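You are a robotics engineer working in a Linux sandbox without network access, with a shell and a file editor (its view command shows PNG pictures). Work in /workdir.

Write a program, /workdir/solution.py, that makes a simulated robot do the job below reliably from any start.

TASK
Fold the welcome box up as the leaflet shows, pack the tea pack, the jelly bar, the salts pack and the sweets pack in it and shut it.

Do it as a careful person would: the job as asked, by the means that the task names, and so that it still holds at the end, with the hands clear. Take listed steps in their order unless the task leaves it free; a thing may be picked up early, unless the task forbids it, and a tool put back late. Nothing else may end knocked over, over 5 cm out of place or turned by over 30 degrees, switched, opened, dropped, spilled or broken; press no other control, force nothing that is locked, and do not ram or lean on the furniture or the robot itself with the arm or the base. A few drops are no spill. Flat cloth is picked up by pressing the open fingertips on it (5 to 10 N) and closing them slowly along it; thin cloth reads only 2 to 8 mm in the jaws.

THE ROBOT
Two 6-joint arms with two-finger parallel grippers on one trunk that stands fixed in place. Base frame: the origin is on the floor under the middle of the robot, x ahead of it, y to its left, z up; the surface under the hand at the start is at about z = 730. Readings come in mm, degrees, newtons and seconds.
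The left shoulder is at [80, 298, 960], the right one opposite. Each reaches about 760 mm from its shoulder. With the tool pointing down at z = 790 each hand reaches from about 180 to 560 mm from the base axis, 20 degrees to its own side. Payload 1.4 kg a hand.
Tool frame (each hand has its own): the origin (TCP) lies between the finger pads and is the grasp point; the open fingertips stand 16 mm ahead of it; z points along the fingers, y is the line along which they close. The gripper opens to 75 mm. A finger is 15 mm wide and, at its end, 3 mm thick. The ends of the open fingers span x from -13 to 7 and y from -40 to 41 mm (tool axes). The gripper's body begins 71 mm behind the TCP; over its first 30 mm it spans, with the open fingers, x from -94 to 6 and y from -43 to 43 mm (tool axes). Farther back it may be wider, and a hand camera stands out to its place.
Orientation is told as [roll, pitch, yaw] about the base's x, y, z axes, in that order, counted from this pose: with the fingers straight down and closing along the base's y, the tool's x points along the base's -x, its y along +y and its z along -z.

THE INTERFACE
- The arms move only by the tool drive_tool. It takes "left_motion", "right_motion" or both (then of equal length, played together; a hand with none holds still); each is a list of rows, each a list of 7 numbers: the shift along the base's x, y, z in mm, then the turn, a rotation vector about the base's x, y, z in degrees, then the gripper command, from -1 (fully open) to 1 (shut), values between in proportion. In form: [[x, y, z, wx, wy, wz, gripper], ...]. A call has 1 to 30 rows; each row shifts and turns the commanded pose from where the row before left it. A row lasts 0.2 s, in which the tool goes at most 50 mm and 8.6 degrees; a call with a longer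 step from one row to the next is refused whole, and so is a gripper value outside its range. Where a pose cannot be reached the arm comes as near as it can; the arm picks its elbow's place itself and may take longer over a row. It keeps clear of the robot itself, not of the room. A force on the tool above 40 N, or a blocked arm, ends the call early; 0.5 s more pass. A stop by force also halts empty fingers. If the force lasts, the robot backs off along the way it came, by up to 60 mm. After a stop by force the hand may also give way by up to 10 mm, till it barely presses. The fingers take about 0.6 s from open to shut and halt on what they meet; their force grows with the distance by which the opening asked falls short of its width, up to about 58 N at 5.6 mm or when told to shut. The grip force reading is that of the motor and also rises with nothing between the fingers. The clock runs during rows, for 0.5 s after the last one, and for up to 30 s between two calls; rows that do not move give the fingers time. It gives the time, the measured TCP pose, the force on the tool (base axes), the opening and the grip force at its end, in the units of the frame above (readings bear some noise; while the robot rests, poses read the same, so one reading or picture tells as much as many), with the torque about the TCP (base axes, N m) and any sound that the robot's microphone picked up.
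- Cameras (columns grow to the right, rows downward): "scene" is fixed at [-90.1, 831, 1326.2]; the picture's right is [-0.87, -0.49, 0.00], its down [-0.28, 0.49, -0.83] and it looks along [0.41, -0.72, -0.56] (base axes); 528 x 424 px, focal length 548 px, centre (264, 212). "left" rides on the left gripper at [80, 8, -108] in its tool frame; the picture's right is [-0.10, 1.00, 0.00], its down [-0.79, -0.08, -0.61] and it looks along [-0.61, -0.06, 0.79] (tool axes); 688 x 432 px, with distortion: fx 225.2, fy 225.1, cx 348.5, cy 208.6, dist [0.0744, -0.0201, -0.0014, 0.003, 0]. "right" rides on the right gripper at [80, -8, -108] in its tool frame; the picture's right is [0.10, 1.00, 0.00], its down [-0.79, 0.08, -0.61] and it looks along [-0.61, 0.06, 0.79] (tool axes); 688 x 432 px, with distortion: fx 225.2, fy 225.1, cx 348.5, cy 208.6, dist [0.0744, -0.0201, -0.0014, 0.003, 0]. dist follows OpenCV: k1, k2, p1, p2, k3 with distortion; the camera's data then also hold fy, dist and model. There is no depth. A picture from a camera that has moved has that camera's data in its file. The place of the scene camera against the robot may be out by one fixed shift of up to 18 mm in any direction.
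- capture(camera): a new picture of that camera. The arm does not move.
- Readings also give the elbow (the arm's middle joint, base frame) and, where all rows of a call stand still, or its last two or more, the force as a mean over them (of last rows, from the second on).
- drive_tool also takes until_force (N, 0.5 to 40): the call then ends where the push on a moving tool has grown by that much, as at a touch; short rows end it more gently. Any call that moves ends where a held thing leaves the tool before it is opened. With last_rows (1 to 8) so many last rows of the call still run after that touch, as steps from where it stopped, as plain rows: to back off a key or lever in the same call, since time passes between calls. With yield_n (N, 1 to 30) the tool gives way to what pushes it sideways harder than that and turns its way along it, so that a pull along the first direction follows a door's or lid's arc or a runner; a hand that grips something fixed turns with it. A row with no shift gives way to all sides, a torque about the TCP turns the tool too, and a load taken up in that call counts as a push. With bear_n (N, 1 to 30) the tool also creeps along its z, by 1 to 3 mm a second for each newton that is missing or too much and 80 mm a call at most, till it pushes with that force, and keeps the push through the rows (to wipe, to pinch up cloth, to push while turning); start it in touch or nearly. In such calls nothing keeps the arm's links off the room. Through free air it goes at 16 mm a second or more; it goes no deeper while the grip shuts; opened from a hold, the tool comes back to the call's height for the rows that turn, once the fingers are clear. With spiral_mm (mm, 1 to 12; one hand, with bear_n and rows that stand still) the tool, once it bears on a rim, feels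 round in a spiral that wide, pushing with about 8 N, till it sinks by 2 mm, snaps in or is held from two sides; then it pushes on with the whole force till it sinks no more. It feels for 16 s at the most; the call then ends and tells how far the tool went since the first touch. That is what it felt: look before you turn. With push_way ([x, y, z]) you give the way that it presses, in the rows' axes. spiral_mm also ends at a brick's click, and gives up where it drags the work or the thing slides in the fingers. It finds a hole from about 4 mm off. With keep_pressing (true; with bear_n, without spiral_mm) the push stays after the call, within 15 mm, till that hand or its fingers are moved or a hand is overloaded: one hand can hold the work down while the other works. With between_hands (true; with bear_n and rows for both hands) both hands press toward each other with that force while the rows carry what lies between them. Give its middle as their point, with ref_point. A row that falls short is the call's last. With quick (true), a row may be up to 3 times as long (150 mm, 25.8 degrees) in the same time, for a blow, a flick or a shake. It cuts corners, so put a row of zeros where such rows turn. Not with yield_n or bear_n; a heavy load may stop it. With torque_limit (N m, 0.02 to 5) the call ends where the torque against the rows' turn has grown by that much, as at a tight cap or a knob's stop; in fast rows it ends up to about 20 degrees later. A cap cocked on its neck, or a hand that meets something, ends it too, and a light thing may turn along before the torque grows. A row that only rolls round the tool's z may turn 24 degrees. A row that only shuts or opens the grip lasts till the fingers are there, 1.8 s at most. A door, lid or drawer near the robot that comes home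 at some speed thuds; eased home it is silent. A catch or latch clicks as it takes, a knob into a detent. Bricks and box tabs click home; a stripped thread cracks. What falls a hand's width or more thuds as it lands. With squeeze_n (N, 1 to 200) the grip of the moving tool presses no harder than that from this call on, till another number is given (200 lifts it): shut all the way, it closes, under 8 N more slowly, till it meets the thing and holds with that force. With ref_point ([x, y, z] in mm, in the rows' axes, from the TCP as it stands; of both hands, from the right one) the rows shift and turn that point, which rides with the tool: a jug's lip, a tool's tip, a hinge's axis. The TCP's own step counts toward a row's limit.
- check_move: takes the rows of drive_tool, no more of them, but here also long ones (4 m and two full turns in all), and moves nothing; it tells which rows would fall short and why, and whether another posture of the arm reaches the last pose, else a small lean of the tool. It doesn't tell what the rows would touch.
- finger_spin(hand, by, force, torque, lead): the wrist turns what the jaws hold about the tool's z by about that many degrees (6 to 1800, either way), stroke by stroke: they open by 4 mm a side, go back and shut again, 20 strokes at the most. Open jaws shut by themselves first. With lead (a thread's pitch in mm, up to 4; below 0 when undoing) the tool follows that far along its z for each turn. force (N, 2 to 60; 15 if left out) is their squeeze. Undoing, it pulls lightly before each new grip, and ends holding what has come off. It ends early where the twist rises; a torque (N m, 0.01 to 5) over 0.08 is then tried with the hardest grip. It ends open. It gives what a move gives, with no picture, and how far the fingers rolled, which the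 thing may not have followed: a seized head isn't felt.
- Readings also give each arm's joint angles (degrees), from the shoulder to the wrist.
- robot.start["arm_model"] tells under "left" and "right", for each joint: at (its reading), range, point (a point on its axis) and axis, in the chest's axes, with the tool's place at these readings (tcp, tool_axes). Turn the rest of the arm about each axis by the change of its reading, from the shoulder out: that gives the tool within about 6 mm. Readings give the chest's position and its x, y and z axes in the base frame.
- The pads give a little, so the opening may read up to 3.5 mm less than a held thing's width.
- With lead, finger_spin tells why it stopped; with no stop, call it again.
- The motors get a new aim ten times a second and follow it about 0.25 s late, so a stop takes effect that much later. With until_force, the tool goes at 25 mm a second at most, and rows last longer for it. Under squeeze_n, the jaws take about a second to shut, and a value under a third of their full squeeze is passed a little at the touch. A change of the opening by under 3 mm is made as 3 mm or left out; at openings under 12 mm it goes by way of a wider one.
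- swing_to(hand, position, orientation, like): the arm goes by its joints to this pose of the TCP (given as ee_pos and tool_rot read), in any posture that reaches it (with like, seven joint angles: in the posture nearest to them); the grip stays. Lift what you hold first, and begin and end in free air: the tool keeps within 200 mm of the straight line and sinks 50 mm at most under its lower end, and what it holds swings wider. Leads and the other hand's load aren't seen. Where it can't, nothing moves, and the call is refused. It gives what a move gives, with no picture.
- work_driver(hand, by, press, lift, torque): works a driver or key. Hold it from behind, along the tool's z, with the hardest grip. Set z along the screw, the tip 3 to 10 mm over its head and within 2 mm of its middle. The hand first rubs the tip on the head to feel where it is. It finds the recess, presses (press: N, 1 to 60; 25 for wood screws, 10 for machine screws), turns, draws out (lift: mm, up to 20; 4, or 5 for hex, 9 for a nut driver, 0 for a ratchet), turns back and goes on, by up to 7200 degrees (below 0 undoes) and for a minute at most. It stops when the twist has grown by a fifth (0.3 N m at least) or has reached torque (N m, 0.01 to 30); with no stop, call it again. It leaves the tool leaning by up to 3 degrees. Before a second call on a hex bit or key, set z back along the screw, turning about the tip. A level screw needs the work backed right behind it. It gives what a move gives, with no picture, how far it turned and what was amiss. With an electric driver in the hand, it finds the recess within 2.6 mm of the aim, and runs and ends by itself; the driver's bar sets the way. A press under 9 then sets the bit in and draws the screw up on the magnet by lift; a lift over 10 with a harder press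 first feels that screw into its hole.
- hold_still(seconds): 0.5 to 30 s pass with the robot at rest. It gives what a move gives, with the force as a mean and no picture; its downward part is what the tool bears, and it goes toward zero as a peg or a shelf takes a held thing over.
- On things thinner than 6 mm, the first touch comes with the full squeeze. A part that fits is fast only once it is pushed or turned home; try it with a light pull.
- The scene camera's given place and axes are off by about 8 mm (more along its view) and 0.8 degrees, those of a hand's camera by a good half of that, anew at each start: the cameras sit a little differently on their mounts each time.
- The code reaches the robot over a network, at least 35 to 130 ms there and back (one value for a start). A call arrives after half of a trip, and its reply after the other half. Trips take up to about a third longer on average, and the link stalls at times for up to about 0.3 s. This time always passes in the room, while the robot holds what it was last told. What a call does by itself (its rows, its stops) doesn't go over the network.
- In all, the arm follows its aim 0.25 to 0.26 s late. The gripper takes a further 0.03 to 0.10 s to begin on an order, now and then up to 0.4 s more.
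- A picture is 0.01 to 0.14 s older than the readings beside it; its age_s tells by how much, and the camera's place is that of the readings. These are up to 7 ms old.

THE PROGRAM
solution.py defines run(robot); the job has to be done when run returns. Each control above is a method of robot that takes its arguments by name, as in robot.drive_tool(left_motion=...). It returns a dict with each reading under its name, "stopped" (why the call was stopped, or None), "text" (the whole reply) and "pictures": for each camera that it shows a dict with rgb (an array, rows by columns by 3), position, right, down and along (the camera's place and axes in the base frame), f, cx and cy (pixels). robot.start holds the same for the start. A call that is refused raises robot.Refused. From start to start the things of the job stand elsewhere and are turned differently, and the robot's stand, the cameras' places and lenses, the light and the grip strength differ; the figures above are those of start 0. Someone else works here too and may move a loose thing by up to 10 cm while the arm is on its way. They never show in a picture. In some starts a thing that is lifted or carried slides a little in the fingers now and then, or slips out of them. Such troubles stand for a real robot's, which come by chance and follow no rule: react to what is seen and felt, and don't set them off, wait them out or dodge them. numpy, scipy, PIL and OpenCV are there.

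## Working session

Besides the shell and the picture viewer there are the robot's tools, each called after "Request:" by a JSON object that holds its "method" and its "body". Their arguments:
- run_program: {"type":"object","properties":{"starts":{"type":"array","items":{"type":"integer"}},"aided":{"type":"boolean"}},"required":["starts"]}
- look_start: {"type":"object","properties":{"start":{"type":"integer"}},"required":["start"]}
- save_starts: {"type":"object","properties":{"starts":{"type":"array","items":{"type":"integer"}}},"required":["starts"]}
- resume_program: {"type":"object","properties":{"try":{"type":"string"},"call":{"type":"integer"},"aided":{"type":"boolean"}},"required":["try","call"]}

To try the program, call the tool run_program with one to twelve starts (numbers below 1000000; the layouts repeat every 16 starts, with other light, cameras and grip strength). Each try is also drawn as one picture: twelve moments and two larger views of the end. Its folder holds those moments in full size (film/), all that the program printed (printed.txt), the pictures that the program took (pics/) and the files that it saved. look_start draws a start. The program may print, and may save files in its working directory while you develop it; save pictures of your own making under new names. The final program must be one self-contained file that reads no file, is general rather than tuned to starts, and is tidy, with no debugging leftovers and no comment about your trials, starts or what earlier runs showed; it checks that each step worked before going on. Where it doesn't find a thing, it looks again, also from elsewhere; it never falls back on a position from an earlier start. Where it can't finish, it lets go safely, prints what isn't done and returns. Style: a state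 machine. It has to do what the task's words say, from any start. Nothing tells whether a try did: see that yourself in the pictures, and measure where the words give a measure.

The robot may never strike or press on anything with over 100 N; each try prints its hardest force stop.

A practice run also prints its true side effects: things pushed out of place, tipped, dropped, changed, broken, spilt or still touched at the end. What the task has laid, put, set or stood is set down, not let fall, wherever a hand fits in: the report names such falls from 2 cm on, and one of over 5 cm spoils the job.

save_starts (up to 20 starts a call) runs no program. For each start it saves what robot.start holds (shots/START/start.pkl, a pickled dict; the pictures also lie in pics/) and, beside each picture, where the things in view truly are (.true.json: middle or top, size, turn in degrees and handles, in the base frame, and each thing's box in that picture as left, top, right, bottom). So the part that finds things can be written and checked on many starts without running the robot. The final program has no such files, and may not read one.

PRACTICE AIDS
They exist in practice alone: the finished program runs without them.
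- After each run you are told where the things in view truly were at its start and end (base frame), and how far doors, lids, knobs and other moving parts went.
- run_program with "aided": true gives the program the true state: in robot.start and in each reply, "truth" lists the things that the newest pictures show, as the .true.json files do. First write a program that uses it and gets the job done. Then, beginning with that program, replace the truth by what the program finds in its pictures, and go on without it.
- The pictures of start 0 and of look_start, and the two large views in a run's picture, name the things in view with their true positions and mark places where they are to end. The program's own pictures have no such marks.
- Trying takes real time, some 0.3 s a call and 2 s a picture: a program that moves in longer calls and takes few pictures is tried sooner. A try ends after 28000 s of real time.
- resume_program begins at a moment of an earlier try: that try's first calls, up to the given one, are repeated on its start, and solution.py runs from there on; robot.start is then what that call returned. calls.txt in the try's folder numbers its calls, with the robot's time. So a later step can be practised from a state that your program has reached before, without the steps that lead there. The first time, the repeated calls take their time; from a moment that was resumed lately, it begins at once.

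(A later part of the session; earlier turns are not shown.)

```bash
cd /workdir && cat src/d_motion.py src/f_hold.py
```

```text
# ----------------------------------------------------------------------------- moving

MIRROR = np.diag([1.0, -1.0, 1.0])
ROW_TIME, CALL_ROWS = 0.2, 30
TOUCH_SPEED = 40
TRUNK_ROOM = 10     # kept spare toward the trunk; it grows whenever a pose proves out of reach


class Goal:
    """Where a point of the tool (its anchor) truly is to be, and the force that it is to press with there."""

    def __init__(self, point, frame, width, anchor=TIP, push=(0, 0, 0)):
        self.point, self.frame, self.width = np.array(point, float), frame, width
        self.anchor, self.push = np.array(anchor, float), np.array(push, float)

    @property
    def tcp(self):
        return self.point - self.frame @ self.anchor

    def shifted(self, by=(0, 0, 0), width=None, push=(0, 0, 0)):
        return Goal(self.point + by, self.frame, self.width if width is None else width, self.anchor, push)


class Hands:
    """Moves the arms to goals and keeps the belief up to date."""

    def __init__(self, robot):
        self.robot = robot
        self.arms = {side: Arm(side, robot.start) for side in SIDES}
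        self.belief = Belief(self.arms)
        self.balance, self.clicks, self.room = {}, 0, TRUNK_ROOM
        self.goal = {side: self.here(side) for side in SIDES}

    def here(self, side, anchor=TIP):
        tcp, frame = self.belief.true_pose(side)
        return Goal(tcp + frame @ anchor, frame, self.arms[side].told_width, anchor)

    def at(self, side, point, frame, width, finger=0, push=(0, 0, 0), anchor=TIP):
        """A goal in the carton's frame (z from the table), given for the left hand and mirrored for the right."""
        place, flip = self.belief.place, np.eye(3) if side == LEFT else MIRROR
        axes = turn(place[3] * Z) @ flip
        return Goal(place[:3] + axes @ point - CARD / 2 * Z, axes @ frame @ flip, width,
                    flip @ (anchor + finger * width / 2 * Y), axes @ push)

    def local(self, side, point):
        """The inverse of at, for a point."""
        place = self.belief.place
        return (point - place[:3] + CARD / 2 * Z) @ turn(place[3] * Z) * vec(1, side, 1)

    def plan(self, side, goals, margin=0):
        """The poses that the arm has to be told for these goals, and the worst miss among them."""
        arm, poses, worst = self.arms[side], [], 0.0
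        joints = arm.joints
        for goal in goals:
            true, miss = arm.solve(goal.tcp, goal.frame, joints)
            joints = true - self.belief.joint_error(side, true - self.belief.joint_error(side, true))
            _, _, axes, pivots = arm.chain(true)
            told = joints + np.cross(axes, goal.point - pivots) @ goal.push / STIFFNESS
            worst = max(worst, miss + 3 * np.abs(told - np.clip(told, *(arm.limits + (margin, -margin)).T)).max())
            poses.append((*arm.chain(told)[:2], goal.width))
        return poses, worst

    def reaches(self, side, *goals):
        """Whether the arm can go through these goals with its joints off their stops and clear of the trunk."""
        poses, miss = self.plan(side, goals, margin=3)
        cameras = [goal.tcp + goal.frame @ CAMERA for goal in goals]
        if miss > 1 or any(x < 200 and z < TABLE + 135 for x, _, z in cameras):
            return False
        rows = np.array([[*(b[0] - a[0]), *turn_vector(b[1] @ a[1].T), -1]
                         for a, b in pairwise([self.arms[side].told] + poses)])
        rows[0, 0] -= self.room
        return "every row is in reach" in self.robot.check_move(**{NAME[side] + "_motion": rows.tolist()})["text"]

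    def move(self, paths, speed=180.0, spin=42.0, rest=0, persist=3, **options):
        """Play paths = {side: goal or goals} at one speed, or one for each goal; paths of equal length keep in step."""
        paths = {side: path if isinstance(path, list) else [path] for side, path in paths.items()}
        legs = {}
        for side, path in paths.items():
            poses, arm = self.plan(side, path)[0], self.arms[side]
            legs[side] = [(b[0] - a[0], turn_vector(b[1] @ a[1].T), a[2], b[2])
                          for a, b in zip([(*arm.told, arm.told_width)] + poses, poses)]
        counts = {side: [int(np.ceil(max(np.linalg.norm(leg[0]) / pace, np.linalg.norm(leg[1]) / spin,
                                         abs(leg[3] - leg[2]) / 125, 0.01) / ROW_TIME))
                         for leg, pace in zip(legs[side], np.broadcast_to(speed, len(legs[side])))] for side in paths}
        if len({len(path) for path in paths.values()}) == 1:
            counts = dict.fromkeys(paths, np.max(list(counts.values()), axis=0))
        rows = {side: [[*(shift / count), *(rotation / count), 1 - 2 * np.clip(width / OPEN, 0, 1)]
                       for (shift, rotation, first, last), count in zip(legs[side], counts[side])
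                       for width in np.linspace(first, last, count + 1)[1:]] for side in paths}
        length = max(map(len, rows.values())) + rest
        for side in paths:
            rows[side] += [[0.0] * 6 + rows[side][-1][6:]] * (length - len(rows[side]))
            self.goal[side] = paths[side][-1]
        for first in range(0, length, CALL_ROWS):
            if self.drive({side: rows[side][first:first + CALL_ROWS] for side in paths}, options):
                continue
            if not (self.let_slip and persist):
                raise Interrupted(self.stop or "a pose was out of reach")
            row = first + int(re.search(r"row (\d+)", self.let_slip).group(1))
            self.press_again([side for side in SIDES if side not in paths])
            left = {side: path[min(np.searchsorted(np.cumsum(counts[side]), row), len(path) - 1):]
                    for side, path in paths.items()}
            return self.move(left, np.min(speed), spin, rest, persist - 1, **options)

    def press_again(self, sides):
        """A stop takes the push off a hand that holds the carton down."""
        for side in sides:
            goal = self.goal[side]
            if np.linalg.norm(goal.push) > 1:
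                self.move({side: goal}, speed=100)

    def drive(self, rows, options):
        """One call of drive_tool; False if it was stopped or fell short."""
        motions = {NAME[side] + "_motion": np.array(rows[side], float).tolist() for side in rows}
        reply = self.note(self.robot.drive_tool(**motions, **options))
        self.stop = reply["stopped"]
        self.let_slip = reply["stopped"] if "left the tool" in (reply["stopped"] or "") else None
        short = "hand out of reach" in reply["text"]
        for side, arm in self.arms.items():
            for row in rows.get(side, []):
                arm.told = arm.told[0] + row[:3], turn(row[3:6]) @ arm.told[1]
                arm.told_width = (1 - row[6]) * OPEN / 2
            if self.stop:
                arm.told, arm.told_known = arm.pose, False
        self.room += 8 * short
        if short or self.stop and not self.let_slip:
            for side in rows:
                self.regain(side)
        return not (short or self.stop)

    def note(self, reply):
        for arm in self.arms.values():
            arm.read(reply)
        self.reply = reply
        self.clicks += str(reply.get("heard", "")).count("click")
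        return reply

    def wait(self, seconds):
        self.note(self.robot.hold_still(seconds=seconds))

    def regain(self, side):
        """Come free of whatever has stopped the hand."""
        arm = self.arms[side]
        if arm.width > 0.5 and not self.laden(side):
            arm.told_width = min(OPEN, arm.width + 45)
        rows = [[*(-step * arm.pose[1][:, 2]), 0, 0, 0, 1 - 2 * arm.told_width / OPEN] for step in (0, 0, 0, 10, 10)]
        self.note(self.robot.drive_tool(**{arm.name + "_motion": np.array(rows).tolist()}))
        self.renew(side)

    def renew(self, side):
        """After a stop the commanded pose is unknown: in free air, give the arm its pose anew."""
        arm = self.arms[side]
        arm.told = arm.pose
        try:
            self.note(self.robot.swing_to(hand=arm.name, position=self.reply[arm.name + "_ee_pos"],
                                          orientation=self.reply[arm.name + "_tool_rot"],
                                          like=self.reply[arm.name + "_joint angles"]))
            arm.told_known = True
        except self.robot.Refused:
            pass
        self.goal[side] = self.here(side)

    def laden(self, side):
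        """Whether the fingers are shut on something as thick as a pack."""
        return self.arms[side].told_width < 1 and self.arms[side].width > 24

    def miss(self, side):
        """Where the anchor of the latest goal truly is, from that goal."""
        return self.here(side, self.goal[side].anchor).point - self.goal[side].point

    def settle(self, side, tolerance=1.5):
        """Make up for what friction in the joints has left of the way."""
        goal, extra = self.goal[side], np.zeros(3)
        for _ in range(2):
            miss = self.miss(side)
            if np.linalg.norm(miss) < tolerance:
                break
            extra -= miss
            self.move({side: goal.shifted(extra)})
            self.goal[side] = goal

    def press_on(self, side, direction, tolerance=1.5):
        """Carry on until the anchor has got to its goal along this direction (carton's frame)."""
        goal, way, extra = self.goal[side], self.at(side, Z, TOOL_DOWN, 0, push=direction).push, 0
        for _ in range(2):
            short = -self.miss(side) @ way
            if short < tolerance:
                break
            extra += short
            self.move({side: goal.shifted(extra * way, push=goal.push)}, speed=60)
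            self.goal[side] = goal

    def point(self, side):
        """Where the anchor of the latest goal is in the carton's frame."""
        return self.local(side, self.here(side, self.goal[side].anchor).point)

    def picture(self, side):
        data = self.robot.capture(camera=NAME[side])["pictures"][NAME[side]]
        picture = Picture(data, side, self.balance.get(side))
        self.belief.aim(picture)
        return picture

    def look(self, side):
        """Take a picture and learn from it where the hand and the carton are; Interrupted if it isn't there."""
        picture, belief = self.picture(side), self.belief
        belief.loosen(1, 0.4)
        before = belief.state.copy(), belief.cov.copy()
        agree, total = belief.fit(picture)
        if total > 60 and agree < 0.25 * total and belief.outline_match(picture) < 0.5:
            belief.state, belief.cov = before
            if not belief.review([picture]):
                raise Interrupted("the carton isn't where it was")
        self.learn(picture)
        return picture

    def review(self, pictures, creases=(), places=None, needed=0.3):
        if not self.belief.review(pictures, creases, places, needed):
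            return False
        for picture in pictures:
            self.learn(picture)
        return True

    def learn(self, picture):
        """The fingertips tell how the camera sits on the hand, the carton's base tells its colour cast."""
        side, belief = picture.side, self.belief
        if self.arms[side].width > 40:
            belief.fit_fingertips(picture)
            belief.aim(picture)
        floor = np.array(list(product(range(-45, 46, 10), range(-75, 76, 10), [0])))
        floor = floor @ turn(belief.place[3] * Z).T + belief.place[:3]
        pixels = picture.project(floor[picture.shows(floor) & ~belief.behind_hands(picture, floor)])
        if side not in self.balance and len(pixels) > 30:
            gains = BROWN / np.median([sample(picture.raw[..., k], pixels) for k in range(3)], axis=1)
            self.balance[side] = gains / gains[1]


# ----------------------------------------------------------------------------- holding and dragging the carton

HOME = vec(364, 0, 0)
BASE_SPOTS = both_halves([(-10, 46)])
SIDE_SPOTS = both_halves([(-10, 185), (10, 180), (-10, 170)])
FLAT_SPOTS = SIDE_SPOTS + both_halves([(0, 120), (-85, 105), (-88, 45), (0, 70), (85, 110), (170, 60), (245, 40)])


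def parked(hands, side, width=60):
    return hands.at(side, (-35, 240, 130), attitude(0, 5), width)


def beside(hands, side, width=0):
    return hands.at(side, (-28, 185, 135), attitude(-80, 12), width)


def park(hands, *sides):
    hands.move({side: parked(hands, side) for side in sides})
    for side in sides:
        if not hands.arms[side].told_known:
            hands.renew(side)


def hold_down(hands, side, spot=(-15, 28), force=15, ahead=0, out=8, drift=0):
    """Press on the base with the shut fingers."""
    def pose(z, push=(0, 0, 0)):
        return hands.at(side, (*spot, z), attitude(-90, 25, ahead, out), 0, push=push)

    hands.move({side: [beside(hands, side), pose(110)]})
    hands.look(side)
    hands.move({side: pose(20)}, speed=130)
    hands.move({side: pose(-8)}, speed=TOUCH_SPEED)
    hands.move({side: pose(CARD, (0, drift, -force))}, speed=130)


def let_go(hands, side):
    goal = hands.goal[side]
    hands.move({side: [goal.shifted(), goal.shifted(105 * Z)]}, speed=120)
    hands.move({side: [beside(hands, side, 40), parked(hands, side)]})


def carry(hands, target, steps):
    """Move the believed carton step by step to target = (x, y, yaw), yielding the share of the way."""
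    start = hands.belief.place[[0, 1, 3]]
    for share in np.arange(1, steps + 1) / steps:
        hands.belief.place[[0, 1, 3]] = start + (target - start) * share
        yield share


def slide(hands, target, spots, force=8):
    """Press on two of these spots of the carton, as far apart as can be, and slide it toward target = (x, y, yaw)."""
    belief, start = hands.belief, hands.belief.place[[0, 1, 3]]
    twist = wrap(target[2] - start[2])
    twist = 0 if abs(twist) > 40 and np.linalg.norm(target[:2] - start[:2]) > 45 else np.clip(twist, -50, 50)
    end = vec(*target[:2], start[2] + twist)
    middle = (start + end) / 2

    def pose(side, place, z, hold):
        spot, yaw, pitch = hold
        frame = attitude(side * yaw + (place[2] - middle[2]) / 2, pitch, 0, side * (18 if spot in BASE_SPOTS else 8))
        return Goal(vec(*place[:2], TABLE + z) + turn(place[2] * Z) @ vec(*spot, 0), frame, 0)

    def pressing(side, hold):
        return pose(side, start, 1, hold).shifted(push=-force * Z)

    def dragging(side, place, hold):
        way = pose(side, end, 1, hold).point - pose(side, start, 1, hold).point
        return pose(side, place, 1, hold).shifted(push=force * (0.45 * way / max(np.linalg.norm(way), 5) - Z))

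    def choose(side):
        outward = {spot: side * (turn(middle[2] * Z) @ vec(*spot, 0))[1] for spot in spots}
        for spot in sorted((spot for spot in spots if outward[spot] > 25), key=outward.get, reverse=True):
            for hold in ((spot, *way) for way in ((0, 22), (0, 8), (-15, 38), (-80, 20))):
                down = [pose(side, start, z, hold) for z in (110, 65, 25, -12)]
                if hands.reaches(side, *down, pressing(side, hold), dragging(side, middle, hold), dragging(side, end, hold)):
                    return hold
        raise Trouble("the carton is out of reach")

    holds = {side: choose(side) for side in SIDES}
    hands.move({side: pose(side, start, 110, holds[side]) for side in SIDES})
    for side in SIDES:
        hands.look(side)
    start = belief.place[[0, 1, 3]]
    hands.move({side: pose(side, start, 22, holds[side]) for side in SIDES})
    hands.move({side: [pose(side, start, -12, holds[side]), pressing(side, holds[side])] for side in SIDES},
               speed=(TOUCH_SPEED, 80))
    first_miss, paths = {side: hands.miss(side) for side in SIDES}, {side: [] for side in SIDES}
    for _ in carry(hands, end, 3):
        for side in SIDES:
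            paths[side].append(dragging(side, belief.place[[0, 1, 3]], holds[side]))
    hands.move(paths, speed=80, rest=1)
    lag = {side: (first_miss[side] - hands.miss(side)) * (1, 1, 0) for side in SIDES}
    ends = {side: paths[side][-1].shifted(1.5 * lag[side], push=paths[side][-1].push) for side in SIDES}
    hands.move({side: ends[side] if hands.reaches(side, ends[side]) else paths[side][-1] for side in SIDES}, speed=80, rest=1)
    hands.move({side: [hands.here(side).shifted(), hands.here(side).shifted(110 * Z)] for side in SIDES}, speed=140)
    hands.room = TRUNK_ROOM


def shove(hands, target):
    """Take the carton between both hands, by its locked side walls, and slide it to target = (x, y, yaw)."""
    def pose(side, off=0, z=24, push=0):
        return hands.at(side, (-2, BASE_Y + 3 + off, z), attitude(0, 22, 0, 35), 0, 0, -push * Y, MID)

    hands.move({side: pose(side, 70, 70) for side in SIDES})
    for side in SIDES:
        hands.look(side)
    hands.move({side: [pose(side, 20), pose(side), pose(side, push=3)] for side in SIDES}, speed=80)
    steps = [{side: pose(side, push=3) for side in SIDES} for _ in carry(hands, target, 3)]
    hands.move({side: [step[side] for step in steps] for side in SIDES}, speed=70, spin=20, rest=1)
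    hands.move({side: [pose(side), pose(side, 70, 50)] for side in SIDES}, speed=100)
```

```bash
cd /workdir && cat src/g_walls.py src/h_sides.py
```

```text
# ----------------------------------------------------------------------------- front wall, back wall and ears

WALL_NAME = {FRONT: "front", BACK: "back"}
EAR_NAME = {FRONT: "front ear", BACK: "back ear"}


def at_edge(hands, side, edge, width, inward, z, pitch, lean, push=0, press=0, yaw=0, anchor=TIP):
    """The outer finger at the edge of a flat panel, pushing inward and pressing down."""
    point = vec(edge[0] + TIP[0] - anchor[0], edge[1] - inward, z)
    return hands.at(side, point, attitude(yaw, pitch, 0, lean), width, 1, (0, -push, -press), anchor)


def pry_up(hands, side, edge, width, push):
    """Lift a cut edge off the table with the heel of a finger, then slip the finger's tip under it.

    The edge slides off the heel if it is lifted far, so heights count from where the table is felt; that is returned.
    """
    def heel(inward, z, pitch=-6, push=0, press=0, yaw=-10):
        return at_edge(hands, side, edge, width, inward, floor + z, pitch, 5, push, press, yaw, HEEL)

    floor = 0
    hands.move({side: heel(-40, 95, 5)})
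    for _ in range(3):
        hands.move({side: heel(-10, 30)})
        hands.look(side)
        hands.move({side: [heel(-10, 0), heel(-9, 0, press=3)]}, speed=TOUCH_SPEED)
        floor = np.clip(hands.point(side)[2] + 1, -5, 4)
        hands.move({side: heel(1, 0, -6, push, 2)}, speed=60, rest=1)
        hands.press_on(side, -Y, 0.5)
        floor = np.clip(hands.point(side)[2] + 1, -5, 4)
        hands.move({side: heel(1, 0, -6, push, 0.5)})
        hands.move({side: [heel(0, 2, -6, push), heel(0, 6, 10, push), heel(0, 7.5, 25, push)]}, speed=60)
        if hands.point(side)[1] > edge[1] - 18:
            tip = at_edge(hands, side, edge, width, 0, floor, 25, 8, push, 1.5, 4)
            hands.move({side: [heel(0, 7.5, 25, push, yaw=4), tip]}, speed=60)
        if hands.point(side)[1] > edge[1] - 20:
            return floor
        hands.move({side: hands.here(side).shifted(25 * Z)})
    raise Interrupted("the finger doesn't catch the edge")


def wall_axes(end, angle):
    """Directions up a wall and away from its inner face."""
    return vec(end * cosd(angle), 0, sind(angle)), vec(-end * sind(angle), 0, cosd(angle))


def on_ear(hands, side, end, wall, ear, slant, width=0, sense=1, back=0, press=0, lift=0, finger=0, spot=(30, 17)):
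    """The fingers on either face of an ear, slanting from its tip toward its wall's top."""
    up, inward = wall_axes(end, wall)
    along = Y * cosd(ear) + inward * sind(ear)
    z, x = -(cosd(slant) * along + sind(slant) * up), sense * (sind(slant) * along - cosd(slant) * up)
    point = vec(BASE_X * end, 90.5, CARD / 2) + spot[0] * up + spot[1] * along - back * z
    return hands.at(side, point, np.array([x, np.cross(z, x), z]).T, width, finger, lift * inward - press * Z, MID)


def lift_by_ear(hands, side, end, slant):
    """Pinch the ear of a flat wall and lift that wall to 42 degrees, while the other hand holds the base."""
    hold_down(hands, -side, *(((-30, 35), 15, -10, 10, 1.4) if end == BACK else ((-25, 35), 17, 0, 10)))
    edge, first_slant = (67 if end == BACK else -91, 140.5), 0 if end == BACK else 25
    floor = min(pry_up(hands, side, edge, 60, 5), 0)
    keys = (3, 1, 15, 30, 3, 0.5), (15, 3, 5 + first_slant / 3, 57, 2), (27, 4, first_slant, 57, 1)
    hands.move({side: [at_edge(hands, side, edge, 60, inward, floor + z, *more) for inward, z, *more in keys]}, speed=70)

    def pose(wall, width, **more):
        return on_ear(hands, side, end, wall, 33, np.interp(wall, (0, 42), (first_slant, slant)), width, end, **more)

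    hands.move({side: [pose(0, width, finger=end) for width in (45, 30, 15, 4)]}, speed=25, rest=1)
    hands.move({side: [pose(wall, 4, lift=0.5 + wall / 13) for wall in (10, 20, 30, 42)]}, speed=60, rest=2)
    hands.move({side: [pose(42, 0, lift=3.5), pose(42, 0)]}, speed=60)
    let_go(hands, -side)
    hands.move({-side: parked(hands, -side).shifted(-side * 45 * Y)})


def pinch_ear(hands, side, end, wall, ear):
    """Pinch the ear of a wall that is part way up."""
    hands.move({side: on_ear(hands, side, end, wall, ear, 44, 50, back=70)})
    hands.look(side)
    hands.move({side: on_ear(hands, side, end, wall, ear, 44, 50)}, speed=80)
    hands.move({side: [on_ear(hands, side, end, wall, ear, 44, width) for width in (30, 15, 0)]}, rest=1)


def bend_over(hands, side, end, wall, ear, bend_place, rest_place):
    """Bend a wall by its pinched ear as far as it goes, so that it springs back to about upright."""
    def pose(wall, ear=-3, **more):
        return on_ear(hands, side, end, wall, ear, 44, **more)

    for share in carry(hands, bend_place, 3):
        hands.move({side: pose(wall + (100 - wall) * share, np.interp(share, (0, 0.7), (ear, -4)), press=1.5 * share)},
                   speed=80, spin=30)
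    hands.move({side: [pose(angle, press=np.interp(angle, (90, 150), (1, 3))) for angle in (113, 126, 139, 152)]},
               speed=80, spin=30)
    hands.wait(4)
    hands.move({side: [pose(angle) for angle in (135, 117, 100)]}, spin=35)
    hands.move({side: [pose(100 - 18 * share) for share in carry(hands, rest_place, 2)]}, speed=80, spin=30)
    hands.move({side: [pose(82, width=30), pose(82, width=30, back=60)]})
    hands.belief.expect(WALL_NAME[end], 80, 7)


def tip_up_front(hands, side):
    """Bend the flat front wall far enough for its ear to be pinched the other way round."""
    def pose(wall, **more):
        return on_ear(hands, side, FRONT, wall, 33, 37, sense=FRONT, **more)

    lift_by_ear(hands, side, FRONT, 37)
    hands.move({side: [pose(42 + 44 * share, press=1.5 * share) for share in carry(hands, vec(385, 0, 0), 3)]},
               speed=70, spin=30)
    hands.wait(3)
    hands.move({side: [pose(86 - 38 * share) for share in carry(hands, vec(408, 0, 0), 3)]}, spin=30)
    hands.move({side: [pose(48, width=30), pose(48, width=30, back=50)]})
    hands.belief.expect("front", 50, 7)
    hands.belief.expect(("front ear", side), 15, 7)


def fold_ear(hands, side, end, top=146):
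    """Sweep an ear inward with the shut fingers, well past square."""
    up, inward = wall_axes(end, hands.belief.angle(WALL_NAME[end]))

    def pose(ear, push=0, above=0, radius=38):
        along, ahead = Y * cosd(ear) + inward * sind(ear), inward * cosd(ear) - Y * sind(ear)
        point = vec(BASE_X * end, 90.5, CARD / 2 + above) + 27 * up + radius * along
        if end == BACK:
            frame = attitude(0, np.interp(ear, (0, 90), (28, 34)), 0, np.interp(ear, (20, 140), (46, 18)))
            return hands.at(side, point - (3 + 4 * abs(cosd(ear))) * ahead, frame, 0, 0, push * ahead, MID)
        frame = attitude(-90, np.interp(ear, (45, 100), (45, 40)), np.interp(ear, (0, 140), (-10, 14)))
        return hands.at(side, point - 4 * ahead, frame, 0, 0, push * ahead, HEEL)

    hands.move({side: pose(-15, 0, 45, 95)})
    hands.move({side: [pose(-20, 0, 8, 70), pose(-25, 0, 4)]}, speed=80)
    hands.move({side: [pose(ear, 0.3 + ear / 75) for ear in np.linspace(0, top, 9)]}, speed=70)
    hands.press_on(side, inward * cosd(top) - Y * sind(top))
    hands.wait(2)
    away = pose(66, 0, 35, 55).shifted(35 * side * turn(hands.belief.place[3] * Z)[:, 1])
    hands.move({side: [pose(ear) for ear in (119, 93, 66)] + [away]}, speed=100)
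    hands.belief.expect((EAR_NAME[end], side), 81, 7)


# ----------------------------------------------------------------------------- side walls

def under_side(hands, side, angle, push=0, out=0):
    """The outer finger on the outside of a side wall."""
    ahead = vec(0, -sind(angle), cosd(angle))
    point = vec(-15, BASE_Y + 48 * cosd(angle) + out, 48 * sind(angle)) - 1.5 * ahead
    return hands.at(side, point, attitude(0, 25, 0, np.interp(angle, (25, 90), (54, 30))), 70, 1, push * ahead)


def push_side_up(hands, side):
    """Get a finger under a side wall and push it upright."""
    edge = (-10, 209)
    if hands.belief.angle(("outer", side)) < 7:
        pry_up(hands, side, edge, 70, 4.5)
        keys = (0, 3, 25, 28, 3.5), (6, 5, 25, 54, 2), (45, 6, 25, 54, 1)
    else:
        keys = (-26, 70, 25, 54), (-16, 25, 25, 54), (-11, 7, 25, 54), (45, 7, 25, 54)
    hands.move({side: [at_edge(hands, side, edge, 70, *key) for key in keys]}, speed=70)
    hands.move({side: [under_side(hands, side, angle, 0.5 + angle / 50) for angle in np.linspace(15, 85, 5)]},
               speed=70, rest=2)


def raise_side(hands, side):
    """Bend a side wall up; it springs back to about 35 degrees."""
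    push_side_up(hands, side)
    away = under_side(hands, side, 30, out=85).shifted(70 * Z)
    hands.move({side: [under_side(hands, side, *key) for key in ((55,), (35,), (30, 0, 60))] + [away]}, speed=110)
    hands.belief.expect(("outer", side), 35, 7)


def stand_front(hands, side):
    """With one finger pressing on the base, close the other against the front wall till that is upright."""
    def pose(x, z, width, press=0):
        return hands.at(side, (x, 55, z), attitude(-90, 22, 4), width, 1, (0.2 * press, 0, -press))

    def clear_of_wall(width):
        return min(-4, width - 9 - BASE_X - WALL * cosd(hands.belief.angle("front")))

    hands.move({side: [beside(hands, side, OPEN), pose(clear_of_wall(OPEN), 110, OPEN)]})
    hands.look(side)
    x = clear_of_wall(hands.arms[side].width)
    hands.move({side: pose(x, 72, OPEN)}, speed=110)
    hands.settle(side, 2.5)
    hands.move({side: pose(x, 20, OPEN)}, speed=110)
    if np.linalg.norm(hands.miss(side)) > 14:
        raise Interrupted("the hand doesn't get down into the carton")
    hands.move({side: pose(x + 3, -8, OPEN)}, speed=TOUCH_SPEED)
    hands.move({side: pose(x + 3, CARD, OPEN, 15)}, speed=130)
    hands.belief.loosen(5, 1)
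    hands.belief.expect("front", hands.belief.angle("front"), 4)
    hands.look(side)
    for _ in range(2):
        x = hands.point(side)[0]
        if hands.arms[side].width > x + BASE_X + 0.5:
            hands.move({side: pose(x, CARD, x + BASE_X - 1.5, 15)}, speed=20, rest=2)
    hands.belief.expect("front", 87, 3)


def on_back_ear(hands, side, wall, width=0, ear=90, above=0, press=0, inside=0):
    up, inward = wall_axes(BACK, wall)
    point = vec(BASE_X, 90.5 - inside, above) + 20 * up + 30 * (Y * cosd(ear) + inward * sind(ear))
    return hands.at(side, point, attitude(0, wall - 47), width, 0, (0.2 * press, 0, -press), MID - inside * Y)


def stand_back(hands, side):
    """Pinch the back ear, pull its wall upright and press the carton down by it, bearing toward its middle."""
    def pose(*key, **more):
        return on_back_ear(hands, side, *key, **more)

    wall = hands.belief.angle("back")
    hands.move({side: pose(wall, 36, 84, above=60).shifted(-25 * X)})
    hands.look(side)
    wall = hands.belief.angle("back")
    hands.move({side: [pose(wall, 36, 84, above=30), pose(wall, 36, 84)]}, speed=80)
    hands.move({side: pose(wall, 0, 88)}, rest=3, squeeze_n=200)
    if not 0.4 < hands.arms[side].width < 4:
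        raise Interrupted("the back ear isn't in the fingers")
    hands.move({side: [pose(angle, press=(angle - 55) / 10) for angle in np.linspace(wall, 88, 4)[1:]]}, speed=50)
    hands.move({side: pose(88, press=18, inside=40)}, speed=110)
    hands.belief.expect("back", 88, 2)
    hands.belief.expect(("back ear", side), 90, 2)


def true_up_back(hands, side):
    """Look at the held back wall from the other hand, and turn it on if it isn't upright yet."""
    aim = 88
    for _ in range(2):
        hands.belief.expect("back", 85, 6)
        hands.look(-side)
        short = 90 - hands.belief.angle("back")
        hands.belief.expect("back", 88, 2)
        if short < 3.5:
            break
        aim += min(short, 8)
        hands.move({side: on_back_ear(hands, side, aim, press=18, inside=40)}, speed=60, rest=1)


def release_front(hands, side):
    goal = hands.goal[side]
    hands.move({side: hands.here(side, goal.anchor)}, speed=100)
    spot = hands.point(side)
    hands.move({side: [hands.at(side, spot + vec(-4, 0, z), attitude(-90, 22, 4), 72, 1) for z in (8, 110)]}, speed=120)
    hands.move({side: [beside(hands, side, 70), parked(hands, side)]})
    hands.belief.expect("front", 82, 3)


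def release_pinch(hands, side):
    """Take the push off, then open and lift."""
    goal = hands.goal[side].shifted((hands.miss(side)[2] + 1) * Z)
    hands.move({side: goal}, speed=100)
    width = 36 if hands.arms[side].width < 8 else OPEN
    hands.move({side: goal.shifted(width=width)}, rest=1, squeeze_n=200)
    hands.move({side: goal.shifted(90 * Z - 20 * X, width=width)}, speed=100)
    park(hands, side)


def on_side_wall(hands, side, z, width=0, press=0):
    return hands.at(side, (0, 90.5, z), attitude(0, 29), width, push=(0.2 * press, 0, -press))


def roll_side(hands, side):
    """The inner finger rolls the inner wall over the ears, while the outer finger backs the outer wall.

    The first of the two creases gives first if the finger presses close to it. It can be bent
    past square only while the outer wall leans away from the ears.
    """
    def way(angle):
        return vec(cosd(angle), sind(angle))

    def on_inner_wall(outer, top, inner, radius, off=1):
        return (vec(BASE_Y, CARD / 2) + WALL * way(outer) + 5 * way(outer + top)
                + radius * way(outer + top + inner) + off * way(outer + top + inner - 90))

    def pose(point, lean, width, push=(0, 0), pitch=29, x=2):
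        return hands.at(side, (x, *point), attitude(0, pitch, 0, lean), width, -1, (0, *push))

    def key(outer, top, inner, radius, lean, push, inward=0, gap=1.5, width=None):
        point = on_inner_wall(outer, top, inner, radius)
        if width is None:
            width = (gap - (point - (BASE_Y, CARD / 2)) @ way(outer - 90)) / sind(outer + lean)
        return pose(point, lean, width, push * way(outer + top + inner + 90) - (inward, 0))

    def measure(outer, top, inner):
        for crease, angle, spread in (("outer", outer, 2), ("top", top, 12), ("inner", inner, 2),
                                      ("front ear", 90, 2), ("back ear", 90, 2)):
            hands.belief.expect((crease, side), angle, spread)
        hands.belief.loosen(2, 1.5)
        hands.look(side)
        return hands.belief.angle(("top", side))

    if hands.belief.angle(("top", side)) + hands.belief.angle(("inner", side)) > 45:
        push_side_up(hands, side)
        keys = [(86, 20, 50, 16, 34, 0, 2), (80, 42, 60, 14, 30, 1, 1), (68, 68, 62, 15, 32, 5, 0),
                (58, 92, 60, 17, 36, 5.5, -0.5), (74, 70, 58, 20, 28, 2, 1), (90, 65, 58, 24, 16, 2, 2)]
    else:
        hands.move({side: [pose((215, 100), 55, 30, pitch=15, x=0), pose((190, 42), 58, 0, pitch=15, x=0)]})
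        hands.move({side: pose(on_inner_wall(36, 0, 0, 19, 14), 58, 0, pitch=20, x=0)}, speed=100)
        hands.move({side: [key(51, 0, 0, 15, 52, 0.3, width=0), key(68, 2, 2, 15, 40, 0.7, width=0),
                           key(74, 2, 2, 15, 34, 0.7, width=30), key(88, 5, 4, 15, 32, 1.6, width=30)]}, speed=70)
        top, push = measure(87, 3, 3), 4.2
        for _ in range(8):
            aim = min(top + 14, 63)
            hands.move({side: key(90, aim, 10, 16 + aim / 30, 30 - aim / 12, push, 0, 0, 30)}, speed=50, rest=1)
            before, top = top, measure(90, aim - 3, 11)
            push += 0.8 * (top < before + 8)
            if top > 50:
                break
        keys = [(90, 66, 10, 18, 26, push, 0.3, 5), (78, 78, 10, 19, 30, 4, -0.3, 3), (66, 92, 11, 20, 34, 4, -0.7),
                (58, 102, 11, 20, 36, 4, -0.8), (74, 82, 7, 22, 30, 2.5, 0.3), (90, 70, 8, 24, 26, 2.5, 1),
                (90, 88, 14, 26, 24, 3.8, 0.8), (90, 90, 35, 28, 16, 3.5, 0.5)]
    for step in keys + [(90, 88, 55, 28, 7, 2.8), (90, 88, 72, 28, 0, 2), (90, 88, 84, 28, 0, 1)]:
        hands.move({side: key(*step)}, speed=50)
        if hands.arms[side].force[2] > 13:
            return False
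    return True


def pinch_flat(hands, side):
    """Pinch the doubled wall flat; False if it isn't between the fingers."""
    hands.move({side: on_side_wall(hands, side, 26)}, rest=5, squeeze_n=14)
    for _ in range(2):
        if hands.arms[side].width > 7.5:
            hands.move({side: [on_side_wall(hands, side, z, 18) for z in (hands.point(side)[2], 14)]}, speed=60)
            hands.move({side: on_side_wall(hands, side, 14)}, rest=4, squeeze_n=38)
    return 3.5 < hands.arms[side].width < 7.5


def stroke_down(hands, side, *squeezes):
    """Stroke the pinched inner wall down until its tabs click into their slots."""
    for squeeze in squeezes:
        if hands.clicks >= 2:
            break
        if hands.point(side)[2] < 25:
            hands.move({side: [on_side_wall(hands, side, z, 8) for z in (hands.point(side)[2], 32)]}, speed=60)
        hands.move({side: on_side_wall(hands, side, 30)}, rest=3, squeeze_n=squeeze)
        for z, press in ((26, 0.9 * squeeze), (16, min(1.2 * squeeze, 27))):
            if hands.clicks < 2:
                hands.move({side: on_side_wall(hands, side, z, 0, press)}, speed=60, rest=1)
        hands.move({side: on_side_wall(hands, side, hands.point(side)[2] + 2, 0, 6)}, speed=100)
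    return hands.clicks >= 2


def grip_side_wall(hands, side, z, squeeze):
    """Take a doubled wall from above."""
    hands.move({side: on_side_wall(hands, side, 95, 50)})
    hands.look(side)
    hands.move({side: on_side_wall(hands, side, z, 40)}, speed=90)
    hands.move({side: on_side_wall(hands, side, z)}, rest=3, squeeze_n=squeeze)


def clamp_side_wall(hands, side):
    """Hold the carton down by a locked side wall."""
    grip_side_wall(hands, side, 22, 40)
    hands.move({side: on_side_wall(hands, side, hands.point(side)[2], 0, 14)}, speed=80)
```

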